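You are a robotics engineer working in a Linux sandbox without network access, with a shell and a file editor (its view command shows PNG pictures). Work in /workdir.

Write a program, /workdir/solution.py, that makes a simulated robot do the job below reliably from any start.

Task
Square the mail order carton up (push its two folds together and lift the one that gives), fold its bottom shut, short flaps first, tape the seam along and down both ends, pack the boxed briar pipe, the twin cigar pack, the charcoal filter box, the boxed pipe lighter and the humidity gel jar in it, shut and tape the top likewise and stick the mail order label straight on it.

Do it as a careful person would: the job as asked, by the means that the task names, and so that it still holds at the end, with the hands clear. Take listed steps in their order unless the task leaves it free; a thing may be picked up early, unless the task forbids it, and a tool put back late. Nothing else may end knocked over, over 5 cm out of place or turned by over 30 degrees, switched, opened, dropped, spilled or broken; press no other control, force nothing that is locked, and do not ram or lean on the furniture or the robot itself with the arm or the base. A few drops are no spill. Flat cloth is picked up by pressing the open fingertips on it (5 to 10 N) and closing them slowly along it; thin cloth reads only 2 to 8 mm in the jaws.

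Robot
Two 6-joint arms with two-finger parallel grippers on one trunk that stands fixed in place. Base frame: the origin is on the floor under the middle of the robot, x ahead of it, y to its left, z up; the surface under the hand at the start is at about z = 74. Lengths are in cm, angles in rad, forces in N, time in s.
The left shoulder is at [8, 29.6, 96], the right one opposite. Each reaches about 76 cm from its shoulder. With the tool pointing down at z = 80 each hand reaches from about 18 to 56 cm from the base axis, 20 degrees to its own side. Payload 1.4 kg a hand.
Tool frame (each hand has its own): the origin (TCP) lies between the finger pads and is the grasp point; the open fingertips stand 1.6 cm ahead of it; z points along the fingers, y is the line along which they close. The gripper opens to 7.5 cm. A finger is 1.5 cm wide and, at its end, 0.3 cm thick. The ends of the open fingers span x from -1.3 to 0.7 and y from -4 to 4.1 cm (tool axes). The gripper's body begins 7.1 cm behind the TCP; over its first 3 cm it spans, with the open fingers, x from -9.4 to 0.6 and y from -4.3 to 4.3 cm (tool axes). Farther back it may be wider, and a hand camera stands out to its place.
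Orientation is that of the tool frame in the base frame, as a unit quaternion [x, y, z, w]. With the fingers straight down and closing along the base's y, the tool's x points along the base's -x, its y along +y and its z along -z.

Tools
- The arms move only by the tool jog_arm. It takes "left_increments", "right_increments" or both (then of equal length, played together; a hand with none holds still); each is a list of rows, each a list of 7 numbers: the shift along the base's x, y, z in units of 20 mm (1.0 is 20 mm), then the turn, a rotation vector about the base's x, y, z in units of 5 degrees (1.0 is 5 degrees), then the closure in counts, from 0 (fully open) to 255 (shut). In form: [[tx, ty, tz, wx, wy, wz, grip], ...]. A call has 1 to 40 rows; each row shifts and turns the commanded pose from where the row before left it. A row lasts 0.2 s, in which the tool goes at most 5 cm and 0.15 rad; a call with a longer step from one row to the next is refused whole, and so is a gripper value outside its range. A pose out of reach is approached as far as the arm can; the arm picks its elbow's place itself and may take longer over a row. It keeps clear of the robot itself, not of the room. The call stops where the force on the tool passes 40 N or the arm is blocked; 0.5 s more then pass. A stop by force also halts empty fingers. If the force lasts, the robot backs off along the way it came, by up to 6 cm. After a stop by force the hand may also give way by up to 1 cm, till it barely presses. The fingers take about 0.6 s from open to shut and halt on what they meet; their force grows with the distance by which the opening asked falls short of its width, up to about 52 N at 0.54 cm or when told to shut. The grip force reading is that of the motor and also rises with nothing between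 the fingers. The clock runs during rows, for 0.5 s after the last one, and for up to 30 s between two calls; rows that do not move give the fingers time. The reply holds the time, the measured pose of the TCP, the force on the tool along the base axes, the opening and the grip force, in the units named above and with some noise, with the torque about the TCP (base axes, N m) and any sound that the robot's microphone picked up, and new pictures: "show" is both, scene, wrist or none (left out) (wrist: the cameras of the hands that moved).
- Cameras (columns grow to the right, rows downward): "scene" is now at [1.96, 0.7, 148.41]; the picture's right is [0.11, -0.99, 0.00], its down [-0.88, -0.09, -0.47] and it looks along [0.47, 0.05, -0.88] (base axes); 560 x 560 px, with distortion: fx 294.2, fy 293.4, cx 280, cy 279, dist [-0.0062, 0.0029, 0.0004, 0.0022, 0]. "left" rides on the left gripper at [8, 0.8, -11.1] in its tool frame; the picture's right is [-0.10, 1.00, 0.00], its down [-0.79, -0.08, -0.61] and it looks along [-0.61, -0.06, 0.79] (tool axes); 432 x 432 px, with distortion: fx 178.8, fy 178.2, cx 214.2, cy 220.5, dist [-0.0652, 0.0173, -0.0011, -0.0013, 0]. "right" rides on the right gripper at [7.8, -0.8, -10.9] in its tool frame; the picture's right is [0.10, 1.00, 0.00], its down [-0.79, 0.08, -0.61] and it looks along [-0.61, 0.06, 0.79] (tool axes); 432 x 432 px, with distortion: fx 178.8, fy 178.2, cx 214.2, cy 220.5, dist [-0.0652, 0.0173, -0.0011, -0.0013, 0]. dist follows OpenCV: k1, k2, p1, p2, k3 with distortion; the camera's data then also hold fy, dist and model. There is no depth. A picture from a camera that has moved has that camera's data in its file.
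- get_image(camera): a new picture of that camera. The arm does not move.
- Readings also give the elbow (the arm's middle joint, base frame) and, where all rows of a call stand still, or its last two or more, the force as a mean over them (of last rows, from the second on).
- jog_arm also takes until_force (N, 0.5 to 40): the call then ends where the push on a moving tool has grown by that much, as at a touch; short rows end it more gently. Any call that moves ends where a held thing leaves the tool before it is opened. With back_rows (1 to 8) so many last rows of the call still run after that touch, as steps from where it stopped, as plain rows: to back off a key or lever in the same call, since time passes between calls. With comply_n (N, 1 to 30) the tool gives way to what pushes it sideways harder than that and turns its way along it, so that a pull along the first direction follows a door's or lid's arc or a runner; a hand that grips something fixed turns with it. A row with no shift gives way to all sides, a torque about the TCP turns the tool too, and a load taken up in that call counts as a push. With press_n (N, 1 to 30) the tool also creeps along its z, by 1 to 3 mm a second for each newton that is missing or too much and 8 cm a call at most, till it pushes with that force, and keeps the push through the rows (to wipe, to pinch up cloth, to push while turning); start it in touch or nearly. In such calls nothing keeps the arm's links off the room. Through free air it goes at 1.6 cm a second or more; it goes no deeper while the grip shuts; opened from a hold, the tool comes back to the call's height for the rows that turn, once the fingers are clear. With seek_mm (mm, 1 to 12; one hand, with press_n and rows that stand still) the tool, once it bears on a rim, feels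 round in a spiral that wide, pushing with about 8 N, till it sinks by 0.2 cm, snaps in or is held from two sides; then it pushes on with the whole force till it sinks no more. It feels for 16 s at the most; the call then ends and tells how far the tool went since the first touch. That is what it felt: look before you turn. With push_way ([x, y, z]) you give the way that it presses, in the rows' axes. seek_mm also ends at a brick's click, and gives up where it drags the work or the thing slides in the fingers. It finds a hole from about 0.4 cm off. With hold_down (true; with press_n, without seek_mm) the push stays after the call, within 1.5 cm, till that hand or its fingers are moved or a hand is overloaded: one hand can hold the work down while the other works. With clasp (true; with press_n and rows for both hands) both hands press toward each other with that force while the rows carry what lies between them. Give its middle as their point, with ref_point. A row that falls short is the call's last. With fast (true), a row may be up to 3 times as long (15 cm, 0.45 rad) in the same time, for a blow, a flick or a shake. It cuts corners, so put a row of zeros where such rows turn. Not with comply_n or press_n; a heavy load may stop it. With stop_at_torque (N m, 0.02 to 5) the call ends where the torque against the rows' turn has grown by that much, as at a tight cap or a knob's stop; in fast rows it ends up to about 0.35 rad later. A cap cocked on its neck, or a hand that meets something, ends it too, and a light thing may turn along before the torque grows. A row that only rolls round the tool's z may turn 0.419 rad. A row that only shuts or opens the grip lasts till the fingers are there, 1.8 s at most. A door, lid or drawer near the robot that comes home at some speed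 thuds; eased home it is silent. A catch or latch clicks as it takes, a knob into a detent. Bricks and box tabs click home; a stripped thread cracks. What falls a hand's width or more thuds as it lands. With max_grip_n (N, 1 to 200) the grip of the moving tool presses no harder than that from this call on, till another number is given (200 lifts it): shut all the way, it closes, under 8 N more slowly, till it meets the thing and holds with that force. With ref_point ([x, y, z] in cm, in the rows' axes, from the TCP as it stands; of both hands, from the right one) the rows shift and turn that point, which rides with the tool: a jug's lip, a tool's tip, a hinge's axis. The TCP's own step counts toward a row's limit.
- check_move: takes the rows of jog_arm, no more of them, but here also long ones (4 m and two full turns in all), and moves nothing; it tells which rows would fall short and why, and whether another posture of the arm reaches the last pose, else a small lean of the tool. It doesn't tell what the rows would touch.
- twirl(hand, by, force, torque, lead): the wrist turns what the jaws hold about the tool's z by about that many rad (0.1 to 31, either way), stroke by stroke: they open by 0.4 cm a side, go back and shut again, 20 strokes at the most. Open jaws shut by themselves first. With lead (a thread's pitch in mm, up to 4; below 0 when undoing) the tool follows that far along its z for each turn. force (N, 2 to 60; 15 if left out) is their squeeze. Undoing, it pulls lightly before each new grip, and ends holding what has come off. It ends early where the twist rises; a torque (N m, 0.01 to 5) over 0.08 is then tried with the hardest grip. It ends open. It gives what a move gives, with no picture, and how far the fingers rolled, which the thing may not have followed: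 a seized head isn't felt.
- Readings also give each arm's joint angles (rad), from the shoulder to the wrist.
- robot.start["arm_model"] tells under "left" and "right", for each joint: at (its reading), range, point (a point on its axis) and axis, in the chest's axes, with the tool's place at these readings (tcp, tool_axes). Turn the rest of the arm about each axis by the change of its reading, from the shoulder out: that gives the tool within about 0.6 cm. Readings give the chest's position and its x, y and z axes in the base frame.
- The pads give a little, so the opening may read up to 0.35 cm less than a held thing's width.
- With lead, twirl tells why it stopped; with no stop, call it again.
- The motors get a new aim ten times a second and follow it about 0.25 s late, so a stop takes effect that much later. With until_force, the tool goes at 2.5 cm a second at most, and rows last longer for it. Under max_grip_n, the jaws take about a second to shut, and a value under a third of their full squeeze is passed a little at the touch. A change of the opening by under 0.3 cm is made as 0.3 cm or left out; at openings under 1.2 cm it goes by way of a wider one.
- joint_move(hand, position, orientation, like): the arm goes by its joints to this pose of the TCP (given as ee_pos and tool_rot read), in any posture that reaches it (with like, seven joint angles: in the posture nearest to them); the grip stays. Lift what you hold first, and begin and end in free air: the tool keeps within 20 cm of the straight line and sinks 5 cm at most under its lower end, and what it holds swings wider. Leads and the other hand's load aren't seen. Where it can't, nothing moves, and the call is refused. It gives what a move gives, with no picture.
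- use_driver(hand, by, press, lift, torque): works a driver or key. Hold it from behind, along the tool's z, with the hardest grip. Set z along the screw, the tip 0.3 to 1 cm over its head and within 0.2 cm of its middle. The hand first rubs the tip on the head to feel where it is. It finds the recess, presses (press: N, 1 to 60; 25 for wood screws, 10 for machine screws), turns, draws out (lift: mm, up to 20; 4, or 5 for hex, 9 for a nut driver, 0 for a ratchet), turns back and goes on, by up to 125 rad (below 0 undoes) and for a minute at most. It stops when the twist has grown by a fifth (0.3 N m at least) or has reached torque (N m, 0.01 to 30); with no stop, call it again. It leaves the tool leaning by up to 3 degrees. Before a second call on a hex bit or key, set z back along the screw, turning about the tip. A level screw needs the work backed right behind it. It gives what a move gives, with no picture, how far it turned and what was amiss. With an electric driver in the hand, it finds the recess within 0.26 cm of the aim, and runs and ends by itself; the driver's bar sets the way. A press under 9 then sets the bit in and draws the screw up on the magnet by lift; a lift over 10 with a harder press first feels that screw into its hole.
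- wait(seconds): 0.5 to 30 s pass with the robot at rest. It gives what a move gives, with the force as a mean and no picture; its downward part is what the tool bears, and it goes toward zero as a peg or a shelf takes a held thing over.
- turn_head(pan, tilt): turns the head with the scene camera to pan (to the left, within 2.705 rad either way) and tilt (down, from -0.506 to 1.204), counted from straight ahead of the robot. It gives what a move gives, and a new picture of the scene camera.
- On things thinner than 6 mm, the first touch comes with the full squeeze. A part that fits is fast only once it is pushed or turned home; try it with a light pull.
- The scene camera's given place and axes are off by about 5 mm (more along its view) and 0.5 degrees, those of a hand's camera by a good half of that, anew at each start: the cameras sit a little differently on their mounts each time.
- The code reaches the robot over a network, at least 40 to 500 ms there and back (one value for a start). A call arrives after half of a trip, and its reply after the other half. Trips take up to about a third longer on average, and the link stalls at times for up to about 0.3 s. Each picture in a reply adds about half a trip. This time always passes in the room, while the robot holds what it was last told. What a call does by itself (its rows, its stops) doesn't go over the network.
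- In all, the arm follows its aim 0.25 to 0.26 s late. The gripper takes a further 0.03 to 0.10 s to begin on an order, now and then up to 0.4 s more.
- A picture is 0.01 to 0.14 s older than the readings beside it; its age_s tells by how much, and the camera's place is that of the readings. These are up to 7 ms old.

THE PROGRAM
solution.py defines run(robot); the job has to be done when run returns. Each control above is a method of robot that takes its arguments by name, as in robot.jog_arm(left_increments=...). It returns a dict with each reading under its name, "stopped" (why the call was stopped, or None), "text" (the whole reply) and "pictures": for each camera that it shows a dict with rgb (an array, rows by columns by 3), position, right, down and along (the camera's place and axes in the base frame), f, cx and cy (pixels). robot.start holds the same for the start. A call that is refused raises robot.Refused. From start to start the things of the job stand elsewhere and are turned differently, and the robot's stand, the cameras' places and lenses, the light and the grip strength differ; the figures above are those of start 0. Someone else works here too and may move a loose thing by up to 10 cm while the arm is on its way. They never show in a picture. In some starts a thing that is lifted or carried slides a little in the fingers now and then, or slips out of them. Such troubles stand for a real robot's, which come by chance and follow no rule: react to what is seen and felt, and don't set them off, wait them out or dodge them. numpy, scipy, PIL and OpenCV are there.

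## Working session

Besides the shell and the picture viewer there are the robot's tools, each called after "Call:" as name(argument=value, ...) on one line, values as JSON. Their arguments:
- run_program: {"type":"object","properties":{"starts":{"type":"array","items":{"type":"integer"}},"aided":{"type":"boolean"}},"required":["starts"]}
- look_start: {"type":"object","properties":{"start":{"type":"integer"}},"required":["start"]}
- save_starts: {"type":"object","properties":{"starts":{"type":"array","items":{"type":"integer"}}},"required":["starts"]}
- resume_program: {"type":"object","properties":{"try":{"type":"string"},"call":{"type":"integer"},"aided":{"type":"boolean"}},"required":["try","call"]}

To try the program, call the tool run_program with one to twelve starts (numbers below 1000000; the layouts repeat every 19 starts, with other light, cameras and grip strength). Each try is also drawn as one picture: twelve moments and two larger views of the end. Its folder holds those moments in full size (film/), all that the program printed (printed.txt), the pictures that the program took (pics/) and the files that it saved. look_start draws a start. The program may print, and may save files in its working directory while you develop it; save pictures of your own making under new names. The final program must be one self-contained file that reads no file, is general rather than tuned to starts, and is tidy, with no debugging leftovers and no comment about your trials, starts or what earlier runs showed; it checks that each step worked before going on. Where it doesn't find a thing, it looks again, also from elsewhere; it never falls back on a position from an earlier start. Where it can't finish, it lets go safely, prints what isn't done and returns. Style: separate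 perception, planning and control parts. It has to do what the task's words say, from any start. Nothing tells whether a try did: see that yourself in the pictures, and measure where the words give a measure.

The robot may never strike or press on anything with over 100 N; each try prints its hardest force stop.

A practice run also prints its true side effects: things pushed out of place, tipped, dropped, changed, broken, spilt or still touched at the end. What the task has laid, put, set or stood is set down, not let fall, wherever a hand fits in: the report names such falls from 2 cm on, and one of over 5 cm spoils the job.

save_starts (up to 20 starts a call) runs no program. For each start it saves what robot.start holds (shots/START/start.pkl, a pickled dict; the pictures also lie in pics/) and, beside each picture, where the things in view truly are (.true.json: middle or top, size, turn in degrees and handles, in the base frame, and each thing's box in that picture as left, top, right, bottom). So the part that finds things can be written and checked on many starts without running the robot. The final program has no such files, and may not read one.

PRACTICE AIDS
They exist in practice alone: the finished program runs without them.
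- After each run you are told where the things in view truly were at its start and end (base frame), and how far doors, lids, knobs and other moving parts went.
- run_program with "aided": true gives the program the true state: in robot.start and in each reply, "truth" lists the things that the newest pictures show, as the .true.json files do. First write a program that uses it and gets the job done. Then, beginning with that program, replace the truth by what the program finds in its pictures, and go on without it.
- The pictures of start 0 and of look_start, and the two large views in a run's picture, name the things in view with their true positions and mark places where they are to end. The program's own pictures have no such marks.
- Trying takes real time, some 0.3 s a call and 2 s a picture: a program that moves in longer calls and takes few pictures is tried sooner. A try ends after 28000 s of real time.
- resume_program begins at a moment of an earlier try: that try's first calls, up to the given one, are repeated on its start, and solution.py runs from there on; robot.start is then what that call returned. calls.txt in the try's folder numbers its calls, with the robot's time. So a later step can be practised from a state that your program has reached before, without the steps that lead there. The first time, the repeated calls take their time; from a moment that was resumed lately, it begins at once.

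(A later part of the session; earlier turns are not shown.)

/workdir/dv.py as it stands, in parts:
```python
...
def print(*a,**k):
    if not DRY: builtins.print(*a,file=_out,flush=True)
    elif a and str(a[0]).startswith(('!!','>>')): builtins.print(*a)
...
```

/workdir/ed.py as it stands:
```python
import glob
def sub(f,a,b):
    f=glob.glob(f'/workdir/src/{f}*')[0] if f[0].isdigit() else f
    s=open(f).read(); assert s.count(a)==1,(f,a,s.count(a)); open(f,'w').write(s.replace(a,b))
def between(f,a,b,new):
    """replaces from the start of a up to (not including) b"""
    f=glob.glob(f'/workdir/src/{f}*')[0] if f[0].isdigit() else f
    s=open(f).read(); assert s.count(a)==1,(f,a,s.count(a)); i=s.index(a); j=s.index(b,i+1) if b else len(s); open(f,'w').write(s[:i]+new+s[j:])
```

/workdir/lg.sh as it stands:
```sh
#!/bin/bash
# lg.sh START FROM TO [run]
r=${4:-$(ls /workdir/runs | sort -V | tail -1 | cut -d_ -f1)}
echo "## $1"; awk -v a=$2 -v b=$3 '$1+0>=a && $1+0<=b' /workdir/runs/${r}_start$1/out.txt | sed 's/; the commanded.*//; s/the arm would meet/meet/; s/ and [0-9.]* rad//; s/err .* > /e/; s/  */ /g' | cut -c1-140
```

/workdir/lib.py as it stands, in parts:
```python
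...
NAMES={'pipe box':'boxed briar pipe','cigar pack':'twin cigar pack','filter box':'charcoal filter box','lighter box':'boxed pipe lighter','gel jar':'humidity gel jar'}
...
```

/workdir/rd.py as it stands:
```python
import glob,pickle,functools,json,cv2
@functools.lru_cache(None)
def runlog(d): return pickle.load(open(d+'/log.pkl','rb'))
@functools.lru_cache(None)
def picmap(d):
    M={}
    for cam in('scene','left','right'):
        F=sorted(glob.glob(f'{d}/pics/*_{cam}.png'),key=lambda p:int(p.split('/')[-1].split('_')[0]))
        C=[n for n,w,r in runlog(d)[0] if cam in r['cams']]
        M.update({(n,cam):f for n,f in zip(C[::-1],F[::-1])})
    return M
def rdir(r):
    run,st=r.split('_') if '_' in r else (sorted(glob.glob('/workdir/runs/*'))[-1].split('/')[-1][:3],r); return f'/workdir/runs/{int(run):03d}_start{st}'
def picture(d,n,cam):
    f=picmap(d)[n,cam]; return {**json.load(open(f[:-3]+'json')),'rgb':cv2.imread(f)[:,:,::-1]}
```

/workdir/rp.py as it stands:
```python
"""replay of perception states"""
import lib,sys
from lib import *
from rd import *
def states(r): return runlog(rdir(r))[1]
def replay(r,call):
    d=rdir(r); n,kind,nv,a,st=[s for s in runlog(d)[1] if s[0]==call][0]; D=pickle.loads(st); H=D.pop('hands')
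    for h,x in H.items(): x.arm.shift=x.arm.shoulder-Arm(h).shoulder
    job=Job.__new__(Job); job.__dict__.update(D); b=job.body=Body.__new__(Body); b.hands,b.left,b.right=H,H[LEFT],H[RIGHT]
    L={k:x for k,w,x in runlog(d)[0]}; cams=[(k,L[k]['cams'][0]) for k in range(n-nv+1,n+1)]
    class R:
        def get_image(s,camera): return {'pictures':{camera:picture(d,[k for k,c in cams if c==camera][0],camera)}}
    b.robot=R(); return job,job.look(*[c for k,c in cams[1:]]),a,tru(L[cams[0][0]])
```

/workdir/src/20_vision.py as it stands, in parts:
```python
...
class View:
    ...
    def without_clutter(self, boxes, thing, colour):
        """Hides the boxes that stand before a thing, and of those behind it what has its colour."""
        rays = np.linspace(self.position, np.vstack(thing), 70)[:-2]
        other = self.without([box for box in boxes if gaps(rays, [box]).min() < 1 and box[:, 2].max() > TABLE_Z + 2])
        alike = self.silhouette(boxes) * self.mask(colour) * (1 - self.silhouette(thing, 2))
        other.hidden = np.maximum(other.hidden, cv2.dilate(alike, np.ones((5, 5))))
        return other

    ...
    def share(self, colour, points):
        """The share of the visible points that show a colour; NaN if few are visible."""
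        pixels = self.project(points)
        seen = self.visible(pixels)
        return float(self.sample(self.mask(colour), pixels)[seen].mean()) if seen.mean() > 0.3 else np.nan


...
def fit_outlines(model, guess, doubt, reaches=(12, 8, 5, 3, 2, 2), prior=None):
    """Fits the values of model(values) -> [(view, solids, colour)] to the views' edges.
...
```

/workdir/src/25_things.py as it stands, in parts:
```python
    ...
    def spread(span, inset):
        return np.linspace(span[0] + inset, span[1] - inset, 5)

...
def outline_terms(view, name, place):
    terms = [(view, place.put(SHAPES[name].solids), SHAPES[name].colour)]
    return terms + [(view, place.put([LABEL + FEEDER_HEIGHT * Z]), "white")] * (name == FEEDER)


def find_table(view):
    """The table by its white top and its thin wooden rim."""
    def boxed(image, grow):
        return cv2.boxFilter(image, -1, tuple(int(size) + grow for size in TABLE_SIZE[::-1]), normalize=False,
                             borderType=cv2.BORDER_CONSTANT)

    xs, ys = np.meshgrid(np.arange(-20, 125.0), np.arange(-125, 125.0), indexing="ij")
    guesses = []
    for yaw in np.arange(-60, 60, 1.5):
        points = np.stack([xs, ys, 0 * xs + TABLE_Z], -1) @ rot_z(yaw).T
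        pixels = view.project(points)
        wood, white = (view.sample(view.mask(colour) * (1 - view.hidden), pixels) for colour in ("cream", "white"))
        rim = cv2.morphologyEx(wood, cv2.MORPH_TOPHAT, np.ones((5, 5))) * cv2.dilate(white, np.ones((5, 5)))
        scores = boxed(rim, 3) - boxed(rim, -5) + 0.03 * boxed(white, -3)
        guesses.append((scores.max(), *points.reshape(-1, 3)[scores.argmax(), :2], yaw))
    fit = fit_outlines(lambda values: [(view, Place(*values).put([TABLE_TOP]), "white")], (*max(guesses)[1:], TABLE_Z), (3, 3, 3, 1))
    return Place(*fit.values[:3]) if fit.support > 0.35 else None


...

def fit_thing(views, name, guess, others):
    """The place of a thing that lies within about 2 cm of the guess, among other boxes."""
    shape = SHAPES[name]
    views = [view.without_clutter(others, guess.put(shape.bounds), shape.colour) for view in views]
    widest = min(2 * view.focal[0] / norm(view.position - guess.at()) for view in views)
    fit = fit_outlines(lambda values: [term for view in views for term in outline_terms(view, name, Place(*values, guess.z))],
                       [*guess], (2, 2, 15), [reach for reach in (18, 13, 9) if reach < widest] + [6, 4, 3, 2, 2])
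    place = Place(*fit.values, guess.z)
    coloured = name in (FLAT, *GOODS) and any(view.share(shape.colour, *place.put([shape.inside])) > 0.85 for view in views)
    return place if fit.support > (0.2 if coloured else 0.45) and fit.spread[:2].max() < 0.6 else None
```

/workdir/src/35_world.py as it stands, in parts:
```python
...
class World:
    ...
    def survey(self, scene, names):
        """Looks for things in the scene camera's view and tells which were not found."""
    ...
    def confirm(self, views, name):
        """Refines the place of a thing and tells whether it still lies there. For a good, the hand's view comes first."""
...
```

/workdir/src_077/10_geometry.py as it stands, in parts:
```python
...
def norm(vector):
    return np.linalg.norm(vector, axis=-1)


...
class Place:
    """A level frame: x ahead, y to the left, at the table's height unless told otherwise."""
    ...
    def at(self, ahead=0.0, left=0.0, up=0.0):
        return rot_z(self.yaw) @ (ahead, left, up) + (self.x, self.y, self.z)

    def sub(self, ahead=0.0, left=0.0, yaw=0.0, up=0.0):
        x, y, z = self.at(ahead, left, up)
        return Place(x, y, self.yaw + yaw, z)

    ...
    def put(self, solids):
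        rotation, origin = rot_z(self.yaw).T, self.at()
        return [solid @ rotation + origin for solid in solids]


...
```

```bash
cd /workdir && export OMP_NUM_THREADS=1 && cat > e.py <<'E'
from ed import *
between('25','def fit_thing(',None,'''def fit_thing(views, name, guess, others):
    """The place of a thing that lies within about 2 cm of the guess, among other boxes. A small box may lie crosswise."""
    def model(values):
        return [term for view in views for term in outline_terms(view, name, Place(*values, guess.z))]

    shape = SHAPES[name]
    views = [view.without_clutter(others, guess.put(shape.bounds), shape.colour) for view in views]
    widest = min(2 * view.focal[0] / norm(view.position - guess.at()) for view in views)
    reaches = [reach for reach in (18, 13, 9) if reach < widest] + [6, 4, 3, 2, 2]
    fit = fit_outlines(model, [*guess], (2, 2, 15), reaches)
    if name in (FILTERS, LIGHTER):
        crosswise = fit_outlines(model, [*guess.sub(yaw=90)], (2, 2, 15), reaches)
        fit = crosswise if crosswise.support > fit.support + 0.05 else fit
    place = Place(*fit.values, guess.z)
    coloured = name in (FLAT, *GOODS) and any(view.share(shape.colour, *place.put([shape.inside])) > 0.85 for view in views)
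    return place if fit.support > (0.2 if coloured else 0.45) and fit.spread[:2].max() < 0.6 else None


''')
E
python3 e.py; cat > t.py <<'E'
from rp import *
import lib
o=lib.fit_outlines
def f(*a,**k):
    r=o(*a,**k); print('   ',np.round(r.values,1),round(r.support,2),r.spread.round(2)); return r
fit_thing.__globals__['fit_outlines']=f
for s in states('077_27'):
    if 345<s[0]<400 and s[1] in('confirm','survey'):
        job,views,a,T=replay('077_27',s[0]); w=job.world
        t=T.get(NAMES[FILTERS]); print(s[0],s[1],t and (np.round(t['centre'],1),t.get('turn')))
        print(w.confirm(views,*a) if s[1]=='confirm' else w.survey(views[0],*a), w.places.get(FILTERS))
E
python3 t.py; cat src/10_geometry.py | sed -n '/^class Place/,/^def /p'
```

```text
346 confirm (array([63.7, 23.7, 75.7]), None)
    [63.6 23.7  0.7] 0.84 [0.03 0.03 0.68]
    [62.3 25.  90.9] 0.44 [0.04 0.03 0.98]
True Place(x=np.float64(63.597115285828124), y=np.float64(23.719823846225154), yaw=np.float64(0.6831911449451935), z=np.float64(74.0))
359 survey (array([55. , 24. , 75.7]), None)
    [53.7 25.2 -3. ] 0.54 [0.2  0.2  5.23]
    [54.9 23.9 87. ] 0.95 [0.17 0.13 4.51]
[] Place(x=np.float64(54.9360043029719), y=np.float64(23.87758623720692), yaw=np.float64(86.99797149846897), z=np.float64(74.0))
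362 confirm (array([55. , 24. , 75.7]), None)
    [53.4 25.2 -0.5] 0.26 [0.06 0.09 2.13]
    [54.9 23.9 90.3] 0.68 [0.04 0.05 0.99]
True Place(x=np.float64(54.888920929306856), y=np.float64(23.89518788143543), yaw=np.float64(90.2515515536091), z=np.float64(74.0))
365 confirm (array([55. , 24. , 75.7]), None)
    [56.  25.4  0.4] 0.29 [0.04 0.06 1.22]
    [54.8 24.3 90.3] 0.58 [0.03 0.04 0.8 ]
True Place(x=np.float64(54.77654055267406), y=np.float64(24.281278718745853), yaw=np.float64(90.28002387685972), z=np.float64(74.0))
378 survey (array([54.6, 22.5, 75.7]), None)
    [53.4 23.6 -1.7] 0.58 [0.25 0.21 6.57]
    [54.6 22.4 86.2] 0.7 [0.25 0.13 5.36]
[] Place(x=np.float64(54.58263717560452), y=np.float64(22.351611743532334), yaw=np.float64(86.19757258370552), z=np.float64(74.0))
381 confirm (array([54.6, 22.5, 75.7]), None)
    [53.4 23.7 -4.3] 0.31 [0.07 0.06 1.84]
    [54.8 22.3 85.5] 0.7 [0.04 0.04 0.95]
True Place(x=np.float64(54.788835386548726), y=np.float64(22.341013021238123), yaw=np.float64(85.49967276988257), z=np.float64(74.0))
396 survey (array([55.3, 22.2, 75.7]), None)
    [54.2 23.3 -2.1] 0.61 [0.27 0.18 5.38]
    [55.3 22.  86.3] 0.94 [0.24 0.12 4.87]
[] Place(x=np.float64(55.29263664174625), y=np.float64(22.014143709204742), yaw=np.float64(86.27532429051593), z=np.float64(74.0))
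399 confirm (array([55.3, 22.2, 75.7]), None)
    [54.1 23.4 -4.2] 0.32 [0.08 0.05 1.62]
    [55.5 22.1 86.4] 0.81 [0.04 0.04 1.  ]
True Place(x=np.float64(55.46099032973655), y=np.float64(22.051586082987143), yaw=np.float64(86.36538872715077), z=np.float64(74.0))
class Place:
    """A level frame: x ahead, y to the left, at the table's height unless told otherwise."""
    x: float
    y: float
    yaw: float
    z: float = TABLE_Z

    def __iter__(self):
        return iter((self.x, self.y, self.yaw))

    @property
    def axes(self):
        return rot_z(self.yaw).T

    def at(self, ahead=0.0, left=0.0, up=0.0):
        return rot_z(self.yaw) @ (ahead, left, up) + (self.x, self.y, self.z)

    def sub(self, ahead=0.0, left=0.0, yaw=0.0, up=0.0):
        x, y, z = self.at(ahead, left, up)
        return Place(x, y, self.yaw + yaw, z)

    def toward(self, other, part):
        x, y, z = self.at() + part * (other.at() - self.at())
        return Place(x, y, self.yaw + part * wrap(other.yaw - self.yaw), z)

    def is_near(self, other, distance, angle, period=360.0):
        return norm(self.at() - other.at()) < distance and abs(wrap(self.yaw - other.yaw, period)) < angle

    def local(self, points):
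        return (points - self.at()) @ rot_z(self.yaw)

    def put(self, solids):
        rotation, origin = rot_z(self.yaw).T, self.at()
        return [solid @ rotation + origin for solid in solids]


def gaps(points, boxes):
```

```bash
cd /workdir && ./lg.sh 36 195 262 077 | cut -c1-200
```

```text
## 36
195 SEE 1 (33.3,-13.1,24.2) s87 [ 0 -4 2 74] e(-0.3,0.1,-0.2)0.5
195 plan hold_near_224 l 0.1 -62
196 hold_near_224/go100 L(-0.1,0.0,-0.0)w5.69 R(0.4,0.0,0.4) lb73 
197 SEE 1 (34.5,-13.5,24.8) s88 [-1 0 5 73] e(-0.0,-0.2,-0.1)0.3
198 hold_near_224/pinch206 L(-0.1,0.2,-0.3) 
199 hold_near_224/pinch207 L(-0.0,0.2,-0.2)w0.26 
200 fold_right228/release214 R(0.4,0.1,0.4)w3.96 fb1 
201 fold_right228/release215 R(0.2,0.1,0.0) 
201 plan push_flap187 r 0.1 16 -30
203 SEE 1 (34.2,-13.5,24.5) s87 [ 0 -1 0 73] e(-0.0,-0.0,-0.0)0.1
204 push_flap188 R(-0.0,-0.1,0.1) 
205 push_flap191 L(-0.0,-0.2,-0.1) R(-0.7,0.6,0.0) lb70 rb4 
206 push_flap191 R(-0.2,0.1,0.1) W92 rb12 
207 push_flap191 R(0.2,-0.3,0.1) rb25 
208 push_flap191 R(0.0,-0.0,0.2) rb48 
209 push_flap191 R(-0.0,0.0,0.3) rb76 
210 push_flap191 R(0.1,0.0,0.2) W88 rb111 
211 push_flap191 R(0.3,-0.3,-0.0) rb148 
212 push_flap197 R(0.1,0.2,0.2) rb102 
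212 plan fold_near_235 r 0.0 -10
214 SEE 1 (34.3,-13.8,24.2) s87 [ 0 74 0 74] e(-0.0,-0.0,-0.0)0.1
215 fold_near_236 R(-0.6,-0.6,-1.0) lb98 
216 fold_near_237 L(-0.3,-0.2,-0.1) nb54 
217 fold_near_239 R(0.2,-0.1,0.1) rb100 
218 fold_near_241 lb89 rb86 
219 fold_far_f245 
219 plan push_flap187 r 0.0 0 -2.5
221 SEE 1 (34.5,-13.3,24.8) s88 [51 86 -1 86] e(-0.2,0.0,0.1)0.2
222 push_flap188 R(0.2,-0.0,0.2) 
223 push_flap191 R(-0.5,-0.4,-0.5) fb14 
224 push_flap191 L(-1.1,-0.1,-0.2) R(0.2,-0.1,-0.1) ft4 
225 push_flap191 L(-1.8,-0.1,-0.2) R(1.2,0.5,0.9) 
226 push_flap191 
227 push_flap191 
228 push_flap191 R(2.1,1.0,2.6) 
229 push_flap191 
230 push_flap191 
231 push_flap197 L(-1.3,-0.2,-0.1) R(0.7,0.0,0.1) fb6 ft1 
231 PRINT Trouble: a flap did not fold.
232 attempt35/let_go230 L(-0.1,-0.1,0.3) 
233 attempt35/back_off239 L(-0.2,-0.1,0.2)w2.77 nb44 
234 attempt35/back_off241 L(0.1,-0.0,0.1) nb34 
235 attempt35/back_off241 R(0.2,-0.1,0.2) 
238 SEE 1 (34.8,-10.3,-4.7) s89 [50 86 4 85] e(-0.1,-0.0,0.1)0.2
238 plan hold_near_224 l 1.4 -70
240 SEE 1 (34.9,-10.3,-4.9) s89 [50 86 4 84] e(0.0,-0.1,0.1)0.1
241 hold_near_224/pinch206 L(0.0,0.2,-0.2) lb86 nb30 
242 hold_near_224/pinch207 L(-0.2,0.2,-0.1)w0.00 
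242 PRINT Trouble: the flap is not in the fingers.
243 attempt35/let_go230 
244 attempt35/back_off241 L(-0.1,0.1,0.2) 
246 SEE 1 (34.3,-10.8,-2.0) s89 [49 86 5 83] e(0.0,-0.1,0.1)0.1
246 plan hold_near_224 l 0.9 -76
248 SEE 1 (34.3,-10.8,-2.0) s89 [49 86 5 83] e(0.0,-0.1,0.1)0.1
249 hold_near_224/pinch206 L(0.2,0.1,-0.0) rb84 
250 hold_near_224/pinch207 L(0.1,0.1,-0.1)w0.00 
250 PRINT Trouble: the flap is not in the fingers.
251 attempt35/let_go230 L(-0.2,0.1,-0.2) 
252 attempt35/back_off241 L(0.0,0.2,-0.2) 
254 SEE 1 (33.7,-11.5,1.0) s89 [49 86 5 82] e(0.0,-0.1,0.1)0.2
254 plan hold_near_224 l 0.5 -76
256 SEE 1 (33.7,-11.5,1.0) s89 [49 86 5 82] e(0.0,-0.1,0.1)0.2
257 hold_near_224/pinch206 L(0.0,-0.0,0.1) 
258 hold_near_224/pinch207 L(-0.1,-0.1,0.1)w0.00 
258 PRINT Trouble: the flap is not in the fingers.
259 attempt35/let_go230 
260 attempt35/back_off241 L(0.1,-0.1,-0.2) 
261 END TROUBLE the flap is not in the fingers
262 
```

```bash
cd /workdir && cat src/45_gestures.py
```

```text
# ======================================================================================
# Planning: gestures
# ======================================================================================

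PINCH_DEPTH, PINCH_ASIDE, PINCH_UPRIGHT = 1.3, -3.0, 92
PINCH_STYLES = {"dip": (20, 28, 35, 40), "skew": (-35, -45, -25, -55, -63), "last_dip": (PINCH_UPRIGHT, 88, 84)}
ROLLER = np.array([14.15, -5.1, 2.9])
GUN_CENTRE, GUN_WEIGHT = np.array([2.7, 0.2, 2.9]), 4.0
SLOTS = {CIGARS: (3.0, -4.0, 90, 0.7), PIPE: (-2.8, -4.0, 90, 0.7), JAR: (3.0, -8.2, 90, 3.3),
         FILTERS: (3.0, -1.4, 90, 3.3), LIGHTER: (-2.8, -2.0, 90, 4.5)}
LABEL_SPOT = (3.7, 0.0, -90, 0.3)


def on_flap(inward, half, bend, radius):
    """A point on a flap whose hinge lies `half` from the rim's middle, and the way to push it."""
    return (radius * (sind(bend) * inward + cosd(bend) * Z) - half * inward), cosd(bend) * inward - sind(bend) * Z


@functools.lru_cache(maxsize=None)
def drag(hand, flat):
    """Shut fingertips press on the flat carton, or on the top of the shut one, which then slides with them."""
    def build(ahead, aside, tilt, yaw):
        point = np.array([ahead, SIDE[hand] * aside - flat * WIDTH / 2, 0.8 if flat else 0.4])
        aim = Aim(point, rot_x(-10 * SIDE[hand]) @ rot_z(yaw) @ rot_y(-tilt) @ DOWN)
        return {"enter": [aim.moved(4 * Z), aim.moved(0.7 * Z)], "press": [aim.but(force=-8 * Z)]}

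    spots = {"ahead": (0, 8, -8), "aside": (15, 18, 11 if hand == LEFT else 4)} if flat else {"ahead": (0, 4, -4), "aside": (9, 6)}
    return Gesture(hand, build, **spots, tilt=(0, 20), yaw=(0, -40, 40, -80, 80))


@functools.lru_cache(maxsize=None)
def push_fold(hand, first=0):
    """Shut fingertips on the creases of the lying carton's folds. The right fold is the one that gives and rises.

    `first` is the angle that the walls have to begin with.
    """
    side = SIDE[hand]

    def build(lean, flip, tilt, along):
        stop = np.array([0, LENGTH / 2 + 0.2, 0.25 + 0.6 * abs(sind(lean))])
        upright = rot_y(-lean) @ DOWN @ rot_z(flip)

        def aim(angle, push=0.0):
            fold = rot_x(-angle) @ (0, -WIDTH - 0.25, -0.3) + (along, -LENGTH / 2, np.interp(angle, (12, 30), (0.8, -0.7)))
            if hand == LEFT:
                return Aim(stop, rot_x(-tilt) @ upright, force=push * unit(fold - stop) * Y - (3 + push / 8) * Z)
            axes = rot_x(np.interp(angle, (15, 40, 85, 120), (tilt, 12, 12, 32))) @ upright
            return Aim(fold, axes, force=np.interp(angle, (0, 8, 30, 50), (-1, 1, 1, 0)) * Z - push * unit(fold - stop))

        start, end = aim(first).relaxed(), aim(66).relaxed()
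        return {"enter": [start.moved(side * 1.5 * Y + 5 * Z), start.moved(side * 0.8 * Y + Z)],
                "land": [aim(first).moved(side * gap * Y) for gap in (0.6, -0.7)] + [aim(first, 4), aim(first, 11)],
                "brace": [aim(8, 11).but(force=aim(8, 11).force * (1, 1, hand == RIGHT))],
                "push": [aim(10, push) for push in (20, 26, 31, 34, 34)],
                "crack": [aim(15, 14), aim(22, 11), aim(30, 8), aim(40, 6)],
                "open": [aim(60, 5), aim(80, 4.5), aim(95, 4), aim(108, 3.5)],
                "leave": [aim(90, 1), aim(78).relaxed(), end, end.moved(side * 2 * Y + 0.7 * Z),
                          end.moved((0, 4, 4) if hand == LEFT else (0, -8, 0.7))]}

    choices = {"tilt": (45, 38), "along": (0,)} if hand == LEFT else {"tilt": (35, 25, 45), "along": (0, 2, -2.5)}
    gesture = Gesture(hand, build, lean=(0, 15, -15, 30, -30, 42), flip=(0, 180), **choices)
    return gesture.only(costs=gesture.costs + [abs(style["lean"]) / 100 + abs(style["along"]) / 20 for style in gesture.styles])


def pinch_axes(dip, skew):
    return rot_y(dip) @ frame(X, -Y) @ rot_y(skew)


def lift_flap(back, height):
    """Pinches the upper flap of the lying carton and swings it up about the edge that lies `back` from the middle."""
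    edge = np.array([back, PINCH_ASIDE, 0])
    from_edge = np.array([PINCH_DEPTH - FLAP - WALL / 2 - back, 0, height])

    def build(dip, skew, last_dip):
        def aim(angle, opening=SHUT, lift=0.0):
            point = edge + rot_y(angle) @ (from_edge + 0.8 * (angle <= dip) * X) + lift * Z
            return Aim(point, pinch_axes(np.interp(angle, (dip, 90), (dip, last_dip)), skew), opening, ref=ZERO)

        mouth = aim(0, WIDE, 0.02 * dip)
        loose = max(1.3, 0.3 + 2.6 * np.tan(np.radians(dip - 6)))
        on_edge = Aim(edge, aim(90).axes, ref=-(rot_y(90) @ from_edge) @ pinch_axes(PINCH_UPRIGHT, skew))
        return {"enter": [mouth.moved(rot_y(dip) @ (-6, 0, 0)), mouth], "hook": [aim(4, loose)],
                "raise": [aim(dip - 14, loose), aim(dip - 8), aim(dip)],
                "swing": [aim(angle, lift=4.5) for angle in np.linspace(dip, 90, 7)], "set": [on_edge.moved(2 * Z - X), on_edge, aim(90)]}

    return Gesture(RIGHT, build, **PINCH_STYLES).only("enter", "raise")


@functools.lru_cache(maxsize=None)
def hold_far_flap():
    """Where lift_flap ends, in the frame of the standing carton's rim."""
    def build(dip, skew, last_dip):
        hold = Aim(np.array([WIDTH / 2 + 0.2, PINCH_ASIDE, FLAP - PINCH_DEPTH]), pinch_axes(last_dip, skew), ref=ZERO)
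        rest = hold.but(axes=pinch_axes(83, skew)).moved(-0.8 * X)
        above = rest.but(opening=4.0).moved((0, -2, 5))
        return {"enter": [above, hold.but(opening=4.0)], "hold": [hold], "rest": [rest], "leave": [above]}

    gesture = Gesture(RIGHT, build, **PINCH_STYLES)
    return gesture.only("hold", costs=gesture.costs + [(PINCH_UPRIGHT - style["last_dip"]) / 25 for style in gesture.styles])


def fold_short_flap(hand, deepest, shear=90):
    """Folds a short flap far in, as it springs half of the way back.

    Open fingers square the walls until the flap is between them; near the held wall they shear them least.
    """
    inward, squaring = -SIDE[hand] * Y, hand == LEFT
    aside = WIDTH * np.array([(1 - sind(shear)) / 4, 0.5 * cosd(shear), 0])

    def build(lean, twist):
        def aim(bend, push=0.0, radius=7.1, opening=SHUT):
            tilt, early = np.interp(bend, (80, 135), (40, 18)), squaring * np.interp(bend, (50, 100), (1, 0))
            point, way = on_flap(inward, LENGTH / 2 + 0.2, bend, radius)
            axes = rot_z(twist - 3 * early) @ rot_y(lean * (early - 1)) @ frame(sind(tilt) * inward - cosd(tilt) * Z, -inward)
            return Aim(point + 3.5 * early * X - 0.4 * Z - 0.5 * way, axes, opening * squaring, push * way, TIP - 0.5 * X)

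        return {"enter": [aim(-20, 0, radius, WIDE).moved(aside) for radius in (12, 7.2)],
                "fold": [aim(bend, 4.0 if bend else 3.0, opening=WIDE * (bend < 45))
                         for bend in (0, 20, 38, 58, 80, (80 + deepest) / 2, deepest)],
                "leave": [aim(deepest - 25, 1), aim(70), aim(30, 0, 11)]}

    return Gesture(hand, build, lean=(8, 16, 24), twist=(0,) if squaring else (0, -15, -30, 15))


@functools.lru_cache(maxsize=None)
def pinch_near_flap(first=0):
    """Holds the near long flap by its left end; the fold's moment comes with a push that keeps the carton down."""
    def build(skew):
        def aim(bend, opening=SHUT, out=0.0, down=0.0):
            point = on_flap(X, WIDTH / 2 + 0.15, bend, 6.3 + 0.6 * out)[0] + (LENGTH / 2 - 1.3 + out) * Y
            axes = rot_y(bend) @ frame(-Z, Y) @ rot_y(skew)
            return Aim(point, axes, opening, -down * Z, ZERO, -down * point[0] / 100 * Y)

        return {"enter": [aim(first, 5.7, 4.5), aim(first, 5.7)], "half": [aim(max(first, bend), down=5) for bend in (20, 40, 55)],
                "fold": [aim(72, down=5), aim(55, down=3)], "rest": [aim(41)], "leave": [aim(41, 3.1, 4)]}

    return Gesture(LEFT, build, skew=(-70, -76, -62))


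@functools.lru_cache(maxsize=None)
def bridge_short_flaps():
    """The fingertips hold the left short flap down and the hand's camera the right one."""
    def build(slew):
        def aim(height, push=0.0):
            axes = rot_z(slew) @ frame(sind(56) * Y - cosd(56) * Z, -Z)
            tip = Aim(np.array([5.3 + 0.09 * slew, 7.4, height]), axes, ref=TIP + 0.6 * X)
            return tip.about(np.array([5.2, 0, -4.5])).but(force=-push * Z)

        return {"enter": [aim(12), aim(6)], "press": [aim(2, 6), aim(0, 9)], "leave": [aim(4), aim(12)]}

    return Gesture(RIGHT, build, slew=(-10, -4))


@functools.lru_cache(maxsize=None)
def draw_far_flap():
    """The outer face of the shut fingers draws the far long flap toward the robot."""
    def build(skew, along):
        def aim(bend, push, tilt, depth, gap=0.0):
            way = rot_y(-max(tilt + 10, bend - 12)) @ -X
            point = on_flap(-X, WIDTH / 2 + 0.15, bend, FLAP)[0] + along * Y - gap * way
            return Aim(point, pinch_axes(90 - tilt, skew), SHUT, push * way, TIP + (-0.3, 0.3 + 0.27 * depth, -depth))

        start = aim(-5, 0, 35, 3, gap=2)
        return {"enter": [start.moved(4 * Z), start],
                "fold": [aim(10, 7, 35, 2.6), aim(28, 9, 35, 2), *(aim(bend, 9, 30, 1.4) for bend in (45, 60, 73, 86))],
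                "leave": [aim(60, 2, 30, 1.4), aim(40, 0, 30, 1.5, gap=2.5)]}

    return Gesture(RIGHT, build, skew=(0, -15, -30), along=(-2.5, -5, -7.5))


def pressing_axes(tilt, lean, slew):
    return rot_z(slew) @ rot_x(-lean) @ frame(-sind(tilt) * X - cosd(tilt) * Z, Z)


@functools.lru_cache(maxsize=None)
def press_long_flaps():
    """The fingers' slanted backs hold both long flaps shut.

    They slide along the seam as they sink, so that the flaps' edges do not catch on them.
    """
    def build(lean, slew):
        def aim(ahead, left, height, push=0.0):
            axes = pressing_axes(np.interp(height, (2, 5), (31, 40)), lean, slew)
            return Aim(np.array([ahead, left, height]), axes, SHUT, -push * Z, np.array([-1.9, 0, 0.5]))

        return {"enter": [aim(-3.6, 2, 11.5), aim(-3.6, 2, 8)],
                "press": [aim(-3.8, 4, 5.3, 6), aim(-4, 5.7, 3.2, 13), aim(-3.3, 6.5, 1, 18), aim(-2.6, 6.5, 0.5, 20)],
                "leave": [aim(-2.6, 6.5, 0.7), aim(-1, 6.5, 3.5)]}

    return Gesture(LEFT, build, lean=(20, 12, 28), slew=(0, -10, 10))


@functools.lru_cache(maxsize=None)
def steady_carton():
    """Shut fingertips press the closed carton onto the table, so that it stands the tape gun's push."""
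    def build(lean, slew, tilt, left):
        aim = Aim(np.array([np.interp(left, (0.5, 4), (3.5, 6.3)), left, 0.6]), pressing_axes(tilt, lean, slew))
        aside = aim.but(point=np.array([7, left, 3.6]))
        return {"enter": [aside], "press": [aim.moved(1.5 * Z), aim, aim.but(force=-20 * Z)], "leave": [aim, aside]}

    return Gesture(LEFT, build, lean=(10, 20, 0, 30), slew=(0, 15, 30), tilt=(34, 25, 42), left=(0.5, -2, 6))


def gun_grip(dip=10, flip=180):
    """The fingers round the handle of the gun that lies on its side, in the gun's frame."""
    return Aim(np.array([-6.0, -1.65, 2.3]), rot_y(-dip) @ DOWN @ rot_z(flip), ref=ZERO)


@functools.lru_cache(maxsize=None)
def take_gun(for_taping):
    def build(dip):
        grip = gun_grip(dip, 180 * for_taping).but(opening=6.5)
        return {"enter": [grip.moved(7 * Z), grip]}

    return Gesture(RIGHT, build, dip=(10,) if for_taping else (30, 20, 40, 8, -8))


@functools.lru_cache(maxsize=None)
def run_tape():
    """The gun's roller goes up the right wall, along the seam and down the left wall, where a tilt cuts."""
    grip = gun_grip()

    def build(aside):
        def aim(left, height, pitch, inward=0.0, down=0.0):
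            gun = rot_x(pitch) @ np.c_[-Y, Z, -X]
            return Aim(np.array([aside, left, height]), gun @ grip.axes, SHUT, inward * Y - down * Z, (ROLLER - grip.tcp) @ grip.axes)

        wall, top, low = LENGTH / 2 + BOARD + 1.15, 1.4, -6.3
        snug = wall - 0.7
        return {"enter": [aim(-wall - 2.5, -1, 90), aim(-wall - 1.8, low, 90)],
                "first wall": [aim(-wall, low, 90), aim(-wall, low, 90, 7), aim(-wall, -3, 90, 7, -1), aim(-wall, -1, 90, 6, -1)],
                "first edge": [aim(-wall, -0.6, 90, 1, -1), aim(-wall - 0.2, top + 1.2, 90)],
                "landing": [aim(-11.6, top + 1.2, 90), aim(-11.4, top, 90, 0.5, 8)],
                "first half": [aim(-3, top, 80, 1, 9)],
                "second half": [aim(2, top, 70, 1, 9), aim(9.5, top, 44, 1, 9)],
                "second edge": [aim(9.5, top, 44, 1, 9), aim(11.7, top, 40, 0.7, 9), aim(11.9, top, 38, 0, 1),
                                aim(wall + 0.8, top, 38), aim(wall + 0.8, -2.2, 38), aim(snug, -2.2, 38)],
                "second wall": [aim(snug, -2.2, 38, -6), aim(snug, -3, 38, -7, 1), aim(snug, low, 44, -7, 1)],
                "cut": [aim(snug, low, 50, -6), aim(wall, low, 62, -5)],
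                "leave": [aim(wall, low, 55), aim(wall + 3, low + 2, 52)]}

    handle, _, head = SHAPES[GUN].bounds
    points = (np.vstack([filled([handle, head], 6.0), cylinder(3.6, 0.9, 5.4, (0, 5.8))[::2]]) - grip.tcp) @ grip.axes
    return Gesture(RIGHT, build, np.c_[points, np.zeros(len(points))], aside=(0.2, 1.0, -0.6))


@functools.lru_cache(maxsize=None)
def tongs(hand):
    """A fingertip on each end wall lifts the carton off its middle, so that it swings onto its side."""
    side = SIDE[hand]

    def build(lean, flip, twist, tilt):
        def aim(ahead, height, push=0.0, gap=0.0):
            point = np.array([ahead, side * (LENGTH / 2 + BOARD + 0.25 + gap), height])
            axes = rot_x(-side * tilt) @ rot_y(-lean) @ DOWN @ rot_z(flip + twist)
            return Aim(point, axes, SHUT, push * (0.06 * Z - side * Y))

        return {"enter": [aim(-5.5, 21, gap=3), aim(-5.5, 14, gap=2)],
                "lift": [aim(-5.5, 14), aim(-5.5, 14, 10), aim(-5.5, 21.5, 10)],
                "lower": [aim(-6.5, 21.5, 10), aim(-6.5, 18, 10), aim(-3, 17, 10), aim(0.4, 14.6, 10)],
                "leave": [aim(0.4, 14.4), aim(0.4, 14.6, gap=2), aim(0.4, 20, gap=4)]}

    return Gesture(hand, build, lean=(0, 15, 30, -15, 45, 60), flip=(0, 180), twist=(0, 18, -18), tilt=(27, 20))


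@functools.lru_cache(maxsize=None)
def grasp(hand, name, level=True):
    """Takes a good across its width. Unless `level`, the jaws may lean, which reaches farther."""
    length, width, height = SHAPES[name].size

    def build(tilt, shift, roll, yaw):
        low = max(0.5 + 0.9 * abs(sind(tilt)) + 3.5 * abs(sind(roll)), height - 2.8)
        aim = Aim(np.array([0, 0, low]), rot_z(yaw) @ rot_x(roll) @ rot_y(tilt) @ DOWN, min(width + 2 + abs(roll) / 15, WIDE)).about(0.6 * Z)
        aim = aim.but(point=np.array([shift, 0, aim.point[2]]))
        depth = WALL + FLAP + 2 - SLOTS[name][3]
        return {"enter": [aim.moved(5.5 * Z), aim], "carry": [aim.but(opening=SHUT).moved(depth * Z)],
                "set": [aim.but(opening=width + 0.9).moved(up * Z) for up in np.linspace(depth, 0, 5)]}

    gesture = Gesture(hand, build, tilt=(0, 10, -10, 20, -20, 30, -30, 42, -42),
                      shift=(0, 2, -2, 4, -4) if length > 10 else (0,),
                      roll=(0,) if level or name == JAR else (0, 10, -10, 18, -18),
                      yaw=range(0, 360, 30 if name == JAR else 180))
    return gesture.only(costs=np.array([abs(s["tilt"]) / 200 + abs(s["shift"]) / 25 + abs(s["roll"]) / 40 for s in gesture.styles]))


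@functools.lru_cache(maxsize=None)
def look_down():
    """Holds the left hand's camera over a place at the height of the carton's rim."""
    def build(tilt, yaw):
        return {"enter": [Aim(np.array([0, 0, 22.0]), rot_z(yaw) @ rot_y(-tilt) @ DOWN, WIDE, ref=np.array([8, 0.8, -11.1]))
                          .moved(-tilt / 8 * Z)]}

    return Gesture(LEFT, build, tilt=(10, 20, 0), yaw=(-45, -90, 0, -135))


def rake(hand, depth, height):
    """Shut fingers reach over a good that lies too far off, and draw it nearer."""
    def build(tilt, flip):
        axes = rot_y(-tilt) @ DOWN @ rot_z(flip)
        start = Aim(np.array([depth + 1.2 + 1.3 * np.tan(np.radians(tilt + 15)), 0, height - 1.1]), axes)
        return {"enter": [start.moved(4 * Z - 3 * X), start.moved(2 * Z), start], "draw": [start.moved(-8 * X)],
                "leave": [start.moved(5 * Z - 7 * X)]}

    return Gesture(hand, build, tilt=(25, 35, 45, 52), flip=(90, -90))


@functools.lru_cache(maxsize=None)
def carry_label():
    """Peels the label off by its free end and lays it down; told in the frame of the label's middle.

    Its glue holds on to the lower finger, so the upper finger pins it down while the jaws open.
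    """
    def build(skew, steep, flip):
        def aim(ahead, height, dip, opening=SHUT):
            return Aim(np.array([ahead - 3.6, 0, height]), rot_y(dip) @ rot_z(skew) @ frame(X, -cosd(flip) * Y), opening)

        def pin(ahead, opening, push=8.0, height=0.3):
            return aim(ahead, height, 93, opening).but(ref=TIP - cosd(flip) * opening / 2 * Y, force=-push * Z)

        mouth = aim(0, 0.2, steep, 7.4 * sind(steep))
        return {"enter": [mouth.moved(rot_y(steep) @ (-4.6, 0, 0)), mouth],
                "peel": [aim(ahead, height, steep + 5) for ahead, height in ((0.7, 2.3), (1.8, 4.3), (3, 6.3), (4, 8.3), (5, 11.3))],
                "lay": [aim(0, 8, 25), aim(0.4, 4, 33), aim(0, 1.6, 33)],
                "pin": [aim(0.3, 1.2, 65), pin(0.6, SHUT, 0, 1.0), pin(1.8, 1.4, 0, 1.0), pin(1.8, 1.4), pin(3, 4), pin(4, WIDE)],
                "rub": [pin(8.8, WIDE), pin(-1.8, WIDE), pin(-1.8, WIDE, 0)], "leave": [pin(-1.8, WIDE, 0, 4)]}

    gesture = Gesture(RIGHT, build, skew=(25, 12, 0, 38, -15), steep=(30, 38, 45), flip=(0, 180))
    return gesture.only(costs=gesture.costs + [(style["steep"] - 30) / 50 for style in gesture.styles])
```

```bash
cd /workdir && export OMP_NUM_THREADS=1 && python3 m.py 170,170,420,420 2.4 3 077_36:221,238,246; python3 tf.py 077 | head -30; cat tf.py; ./lg.sh 34 132 175 077 | cut -c1-160;  ./lg.sh 21 378 400 077 | cut -c1-160
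```

```text
(600, 1800, 3)
21 
22 
23 
25 
27 
29 
31 
32 
34 
35 
36 
37 
import sys,glob,re
for f in sorted(glob.glob(f'runs/{sys.argv[1]}_start*/out.txt'),key=lambda f:int(re.search(r'start(\d+)',f)[1])):
    k=re.search(r'start(\d+)',f)[1]; cur=None; A={}; out=[]
    for l in open(f):
        new=dict(re.findall(r' ([lrnf][bt]|W)(-?\d+)',l)); A.update(new)
        if 'fold_far_f' in l and 'go' not in l and 'park' not in l: e='t' if int(A.get('lt',0))>40 else 'b'; cur=[l.split()[0]+':'+'/'.join(A.get(x,'?') for x in('W','l'+e,'r'+e,'n'+e))]
        elif cur and 'push_flap195' in l: cur.append(A.get('f'+e,'0'))
        elif cur and 'push_flap201' in l: out.append(' '.join(cur)); cur=None
    print(k,' | '.join(out))
## 34
132 pinch_far_203/pinch207 R(0.1,-0.0,0.2)w0.28 fb4 
132 plan push_flap187 l 6.6 8 0
134 SEE 1 (48.1,-1.3,1.0) s66 [-2 -1 5 0] e(0.2,0.1,-0.0)0.4
135 push_flap188 L(-0.1,0.1,-0.1) 
136 push_flap191 L(0.1,-0.0,0.0) R(-0.3,0.4,0.2) W86 
137 push_flap191 L(0.2,1.5,-0.7) R(-0.3,0.3,0.2) W93 
138 push_flap191 L(0.8,2.5,-0.4) R(0.1,-0.7,0.2) 
139 push_flap191 L(0.8,2.4,-0.5) R(-0.0,-0.5,0.1) W96 
140 push_flap191 L(0.7,2.3,-0.5) R(-0.2,-0.3,0.1) 
141 push_flap191 L(3.8,3.8,0.9)w0.00 R(-0.7,-1.4,0.2) W107 lb4 fb1 
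142 push_flap191 R(-0.9,-1.1,0.2) 
143 push_flap191 R(-1.1,-1.0,0.1) 
144 push_flap197 L(0.9,1.6,-0.5) R(-0.2,-0.9,0.2) W82 lb-0 
144 PRINT Trouble: a flap did not fold.
145 attempt35/let_go230 L(0.0,-0.1,0.2) R(-0.2,0.6,-0.1) W78 
146 attempt35/back_off241 L(0.1,0.1,-0.6) 
147 attempt35/back_off239 R(-0.2,0.2,0.7)w2.77 
148 attempt35/back_off241 R(-0.2,-0.0,-0.0) 
151 SEE 1 (47.1,-3.0,0.3) s76 [-6 -1 2 0] e(-0.0,0.1,0.1)0.1
151 plan pinch_far_203 r 3.5 20 -63 88
153 SEE 1 (47.1,-3.0,0.2) s76 [-6 -1 2 0] e(-0.1,0.1,0.1)0.3
154 pinch_far_203/pinch206 R(0.1,-0.1,0.1) 
155 pinch_far_203/pinch207 R(0.0,-0.0,-1.0)w0.28 W73 
155 plan push_flap187 l 8.5 8 0
157 SEE 1 (47.8,-2.3,0.1) s75 [-5 -1 1 1] e(-0.2,0.3,0.1)0.6
158 push_flap188 L(-0.1,0.0,-0.2) 
159 push_flap191 L(-0.0,-0.6,0.3) R(-0.2,0.6,-0.7) W82 lb8 
160 push_flap191 L(0.4,0.9,-0.1) R(0.0,-0.0,-0.9) W88 
161 push_flap191 L(0.8,2.1,0.3) R(0.2,-0.7,-0.9) 
162 push_flap191 L(0.9,1.8,0.3) W90 
163 push_flap191 L(1.0,1.6,0.2) R(0.3,-0.7,-0.9) 
164 push_flap191 L(1.6,1.4,-0.7)w0.00 R(-0.1,-0.8,-0.9) lb39 
165 push_flap191 L(3.1,1.5,1.1) R(-0.2,-0.9,-0.9) lb54 
166 push_flap191 L(3.0,1.5,0.7) lb58 
167 push_flap191 L(3.9,0.8,2.5) R(-0.4,-0.8,-0.8) lb90 
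168 push_flap191 L(3.3,1.0,1.8) W88 lb100 
169 push_flap191 L(0.2,-0.6,0.5) R(-0.2,-0.1,-1.1) lb136 
170 push_flap197 L(0.0,0.1,-0.0) R(-0.1,0.2,-0.6) lb97 
171 glide175 R(0.2,-0.0,0.3) lb81 fb5 
172 SEE 1 (42.8,-21.0,-2.9) s88 [-7 -4 3 74] e(-0.2,0.3,-0.6)1.3
172 plan hold_near_224 l 0.4 -76
174 SEE 1 (42.6,-21.0,-3.1) s87 [-6 -4 2 74] e(-0.5,0.2,-0.6)1.3
175 hold_near_224/pinch206 L(-0.1,0.2,-0.2) 
## 21
378 pinch_far_203/pinch207 R(-0.2,-0.2,-0.3)w0.25 ft4 
378 plan push_flap187 l 0.1 8 0
380 SEE 1 (41.5,9.4,4.6) s92 [-5 1 4 -1] e(-0.1,0.1,0.0)0.2
381 push_flap188 L(-0.2,0.2,-0.0) 
382 push_flap191 L(-0.1,-0.4,0.1) R(-0.1,0.1,-0.3) 
383 push_flap191 L(-0.3,1.7,-0.8) R(-0.1,0.1,-0.2) 
384 push_flap191 
385 push_flap191 L(-0.2,2.9,-0.2) R(0.3,-0.6,-0.3) 
386 push_flap191 
387 push_flap191 
388 push_flap191 L(3.4,4.5,1.3)w0.00 R(0.0,-1.1,-0.2) 
389 push_flap191 
390 push_flap191 
391 push_flap197 L(0.3,2.3,-0.6) R(-0.2,-1.4,-0.2) 
391 PRINT Trouble: a flap did not fold.
392 attempt35/let_go230 R(0.0,-0.1,-0.0) 
393 attempt35/back_off241 L(-0.1,0.0,-0.0) 
394 attempt35/back_off239 R(0.1,-0.2,-0.0)w2.77 ft1 
395 attempt35/back_off241 R(0.0,0.1,-0.4) 
398 SEE 1 (41.3,7.8,5.6) s92 [-4 1 1 1] e(0.0,0.1,0.0)0.1
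398 plan pinch_far_203 r 0.5 20 -45 84
400 SEE 1 (41.3,7.8,5.7) s91 [-4 1 1 1] e(0.0,0.1,0.0)0.1
```

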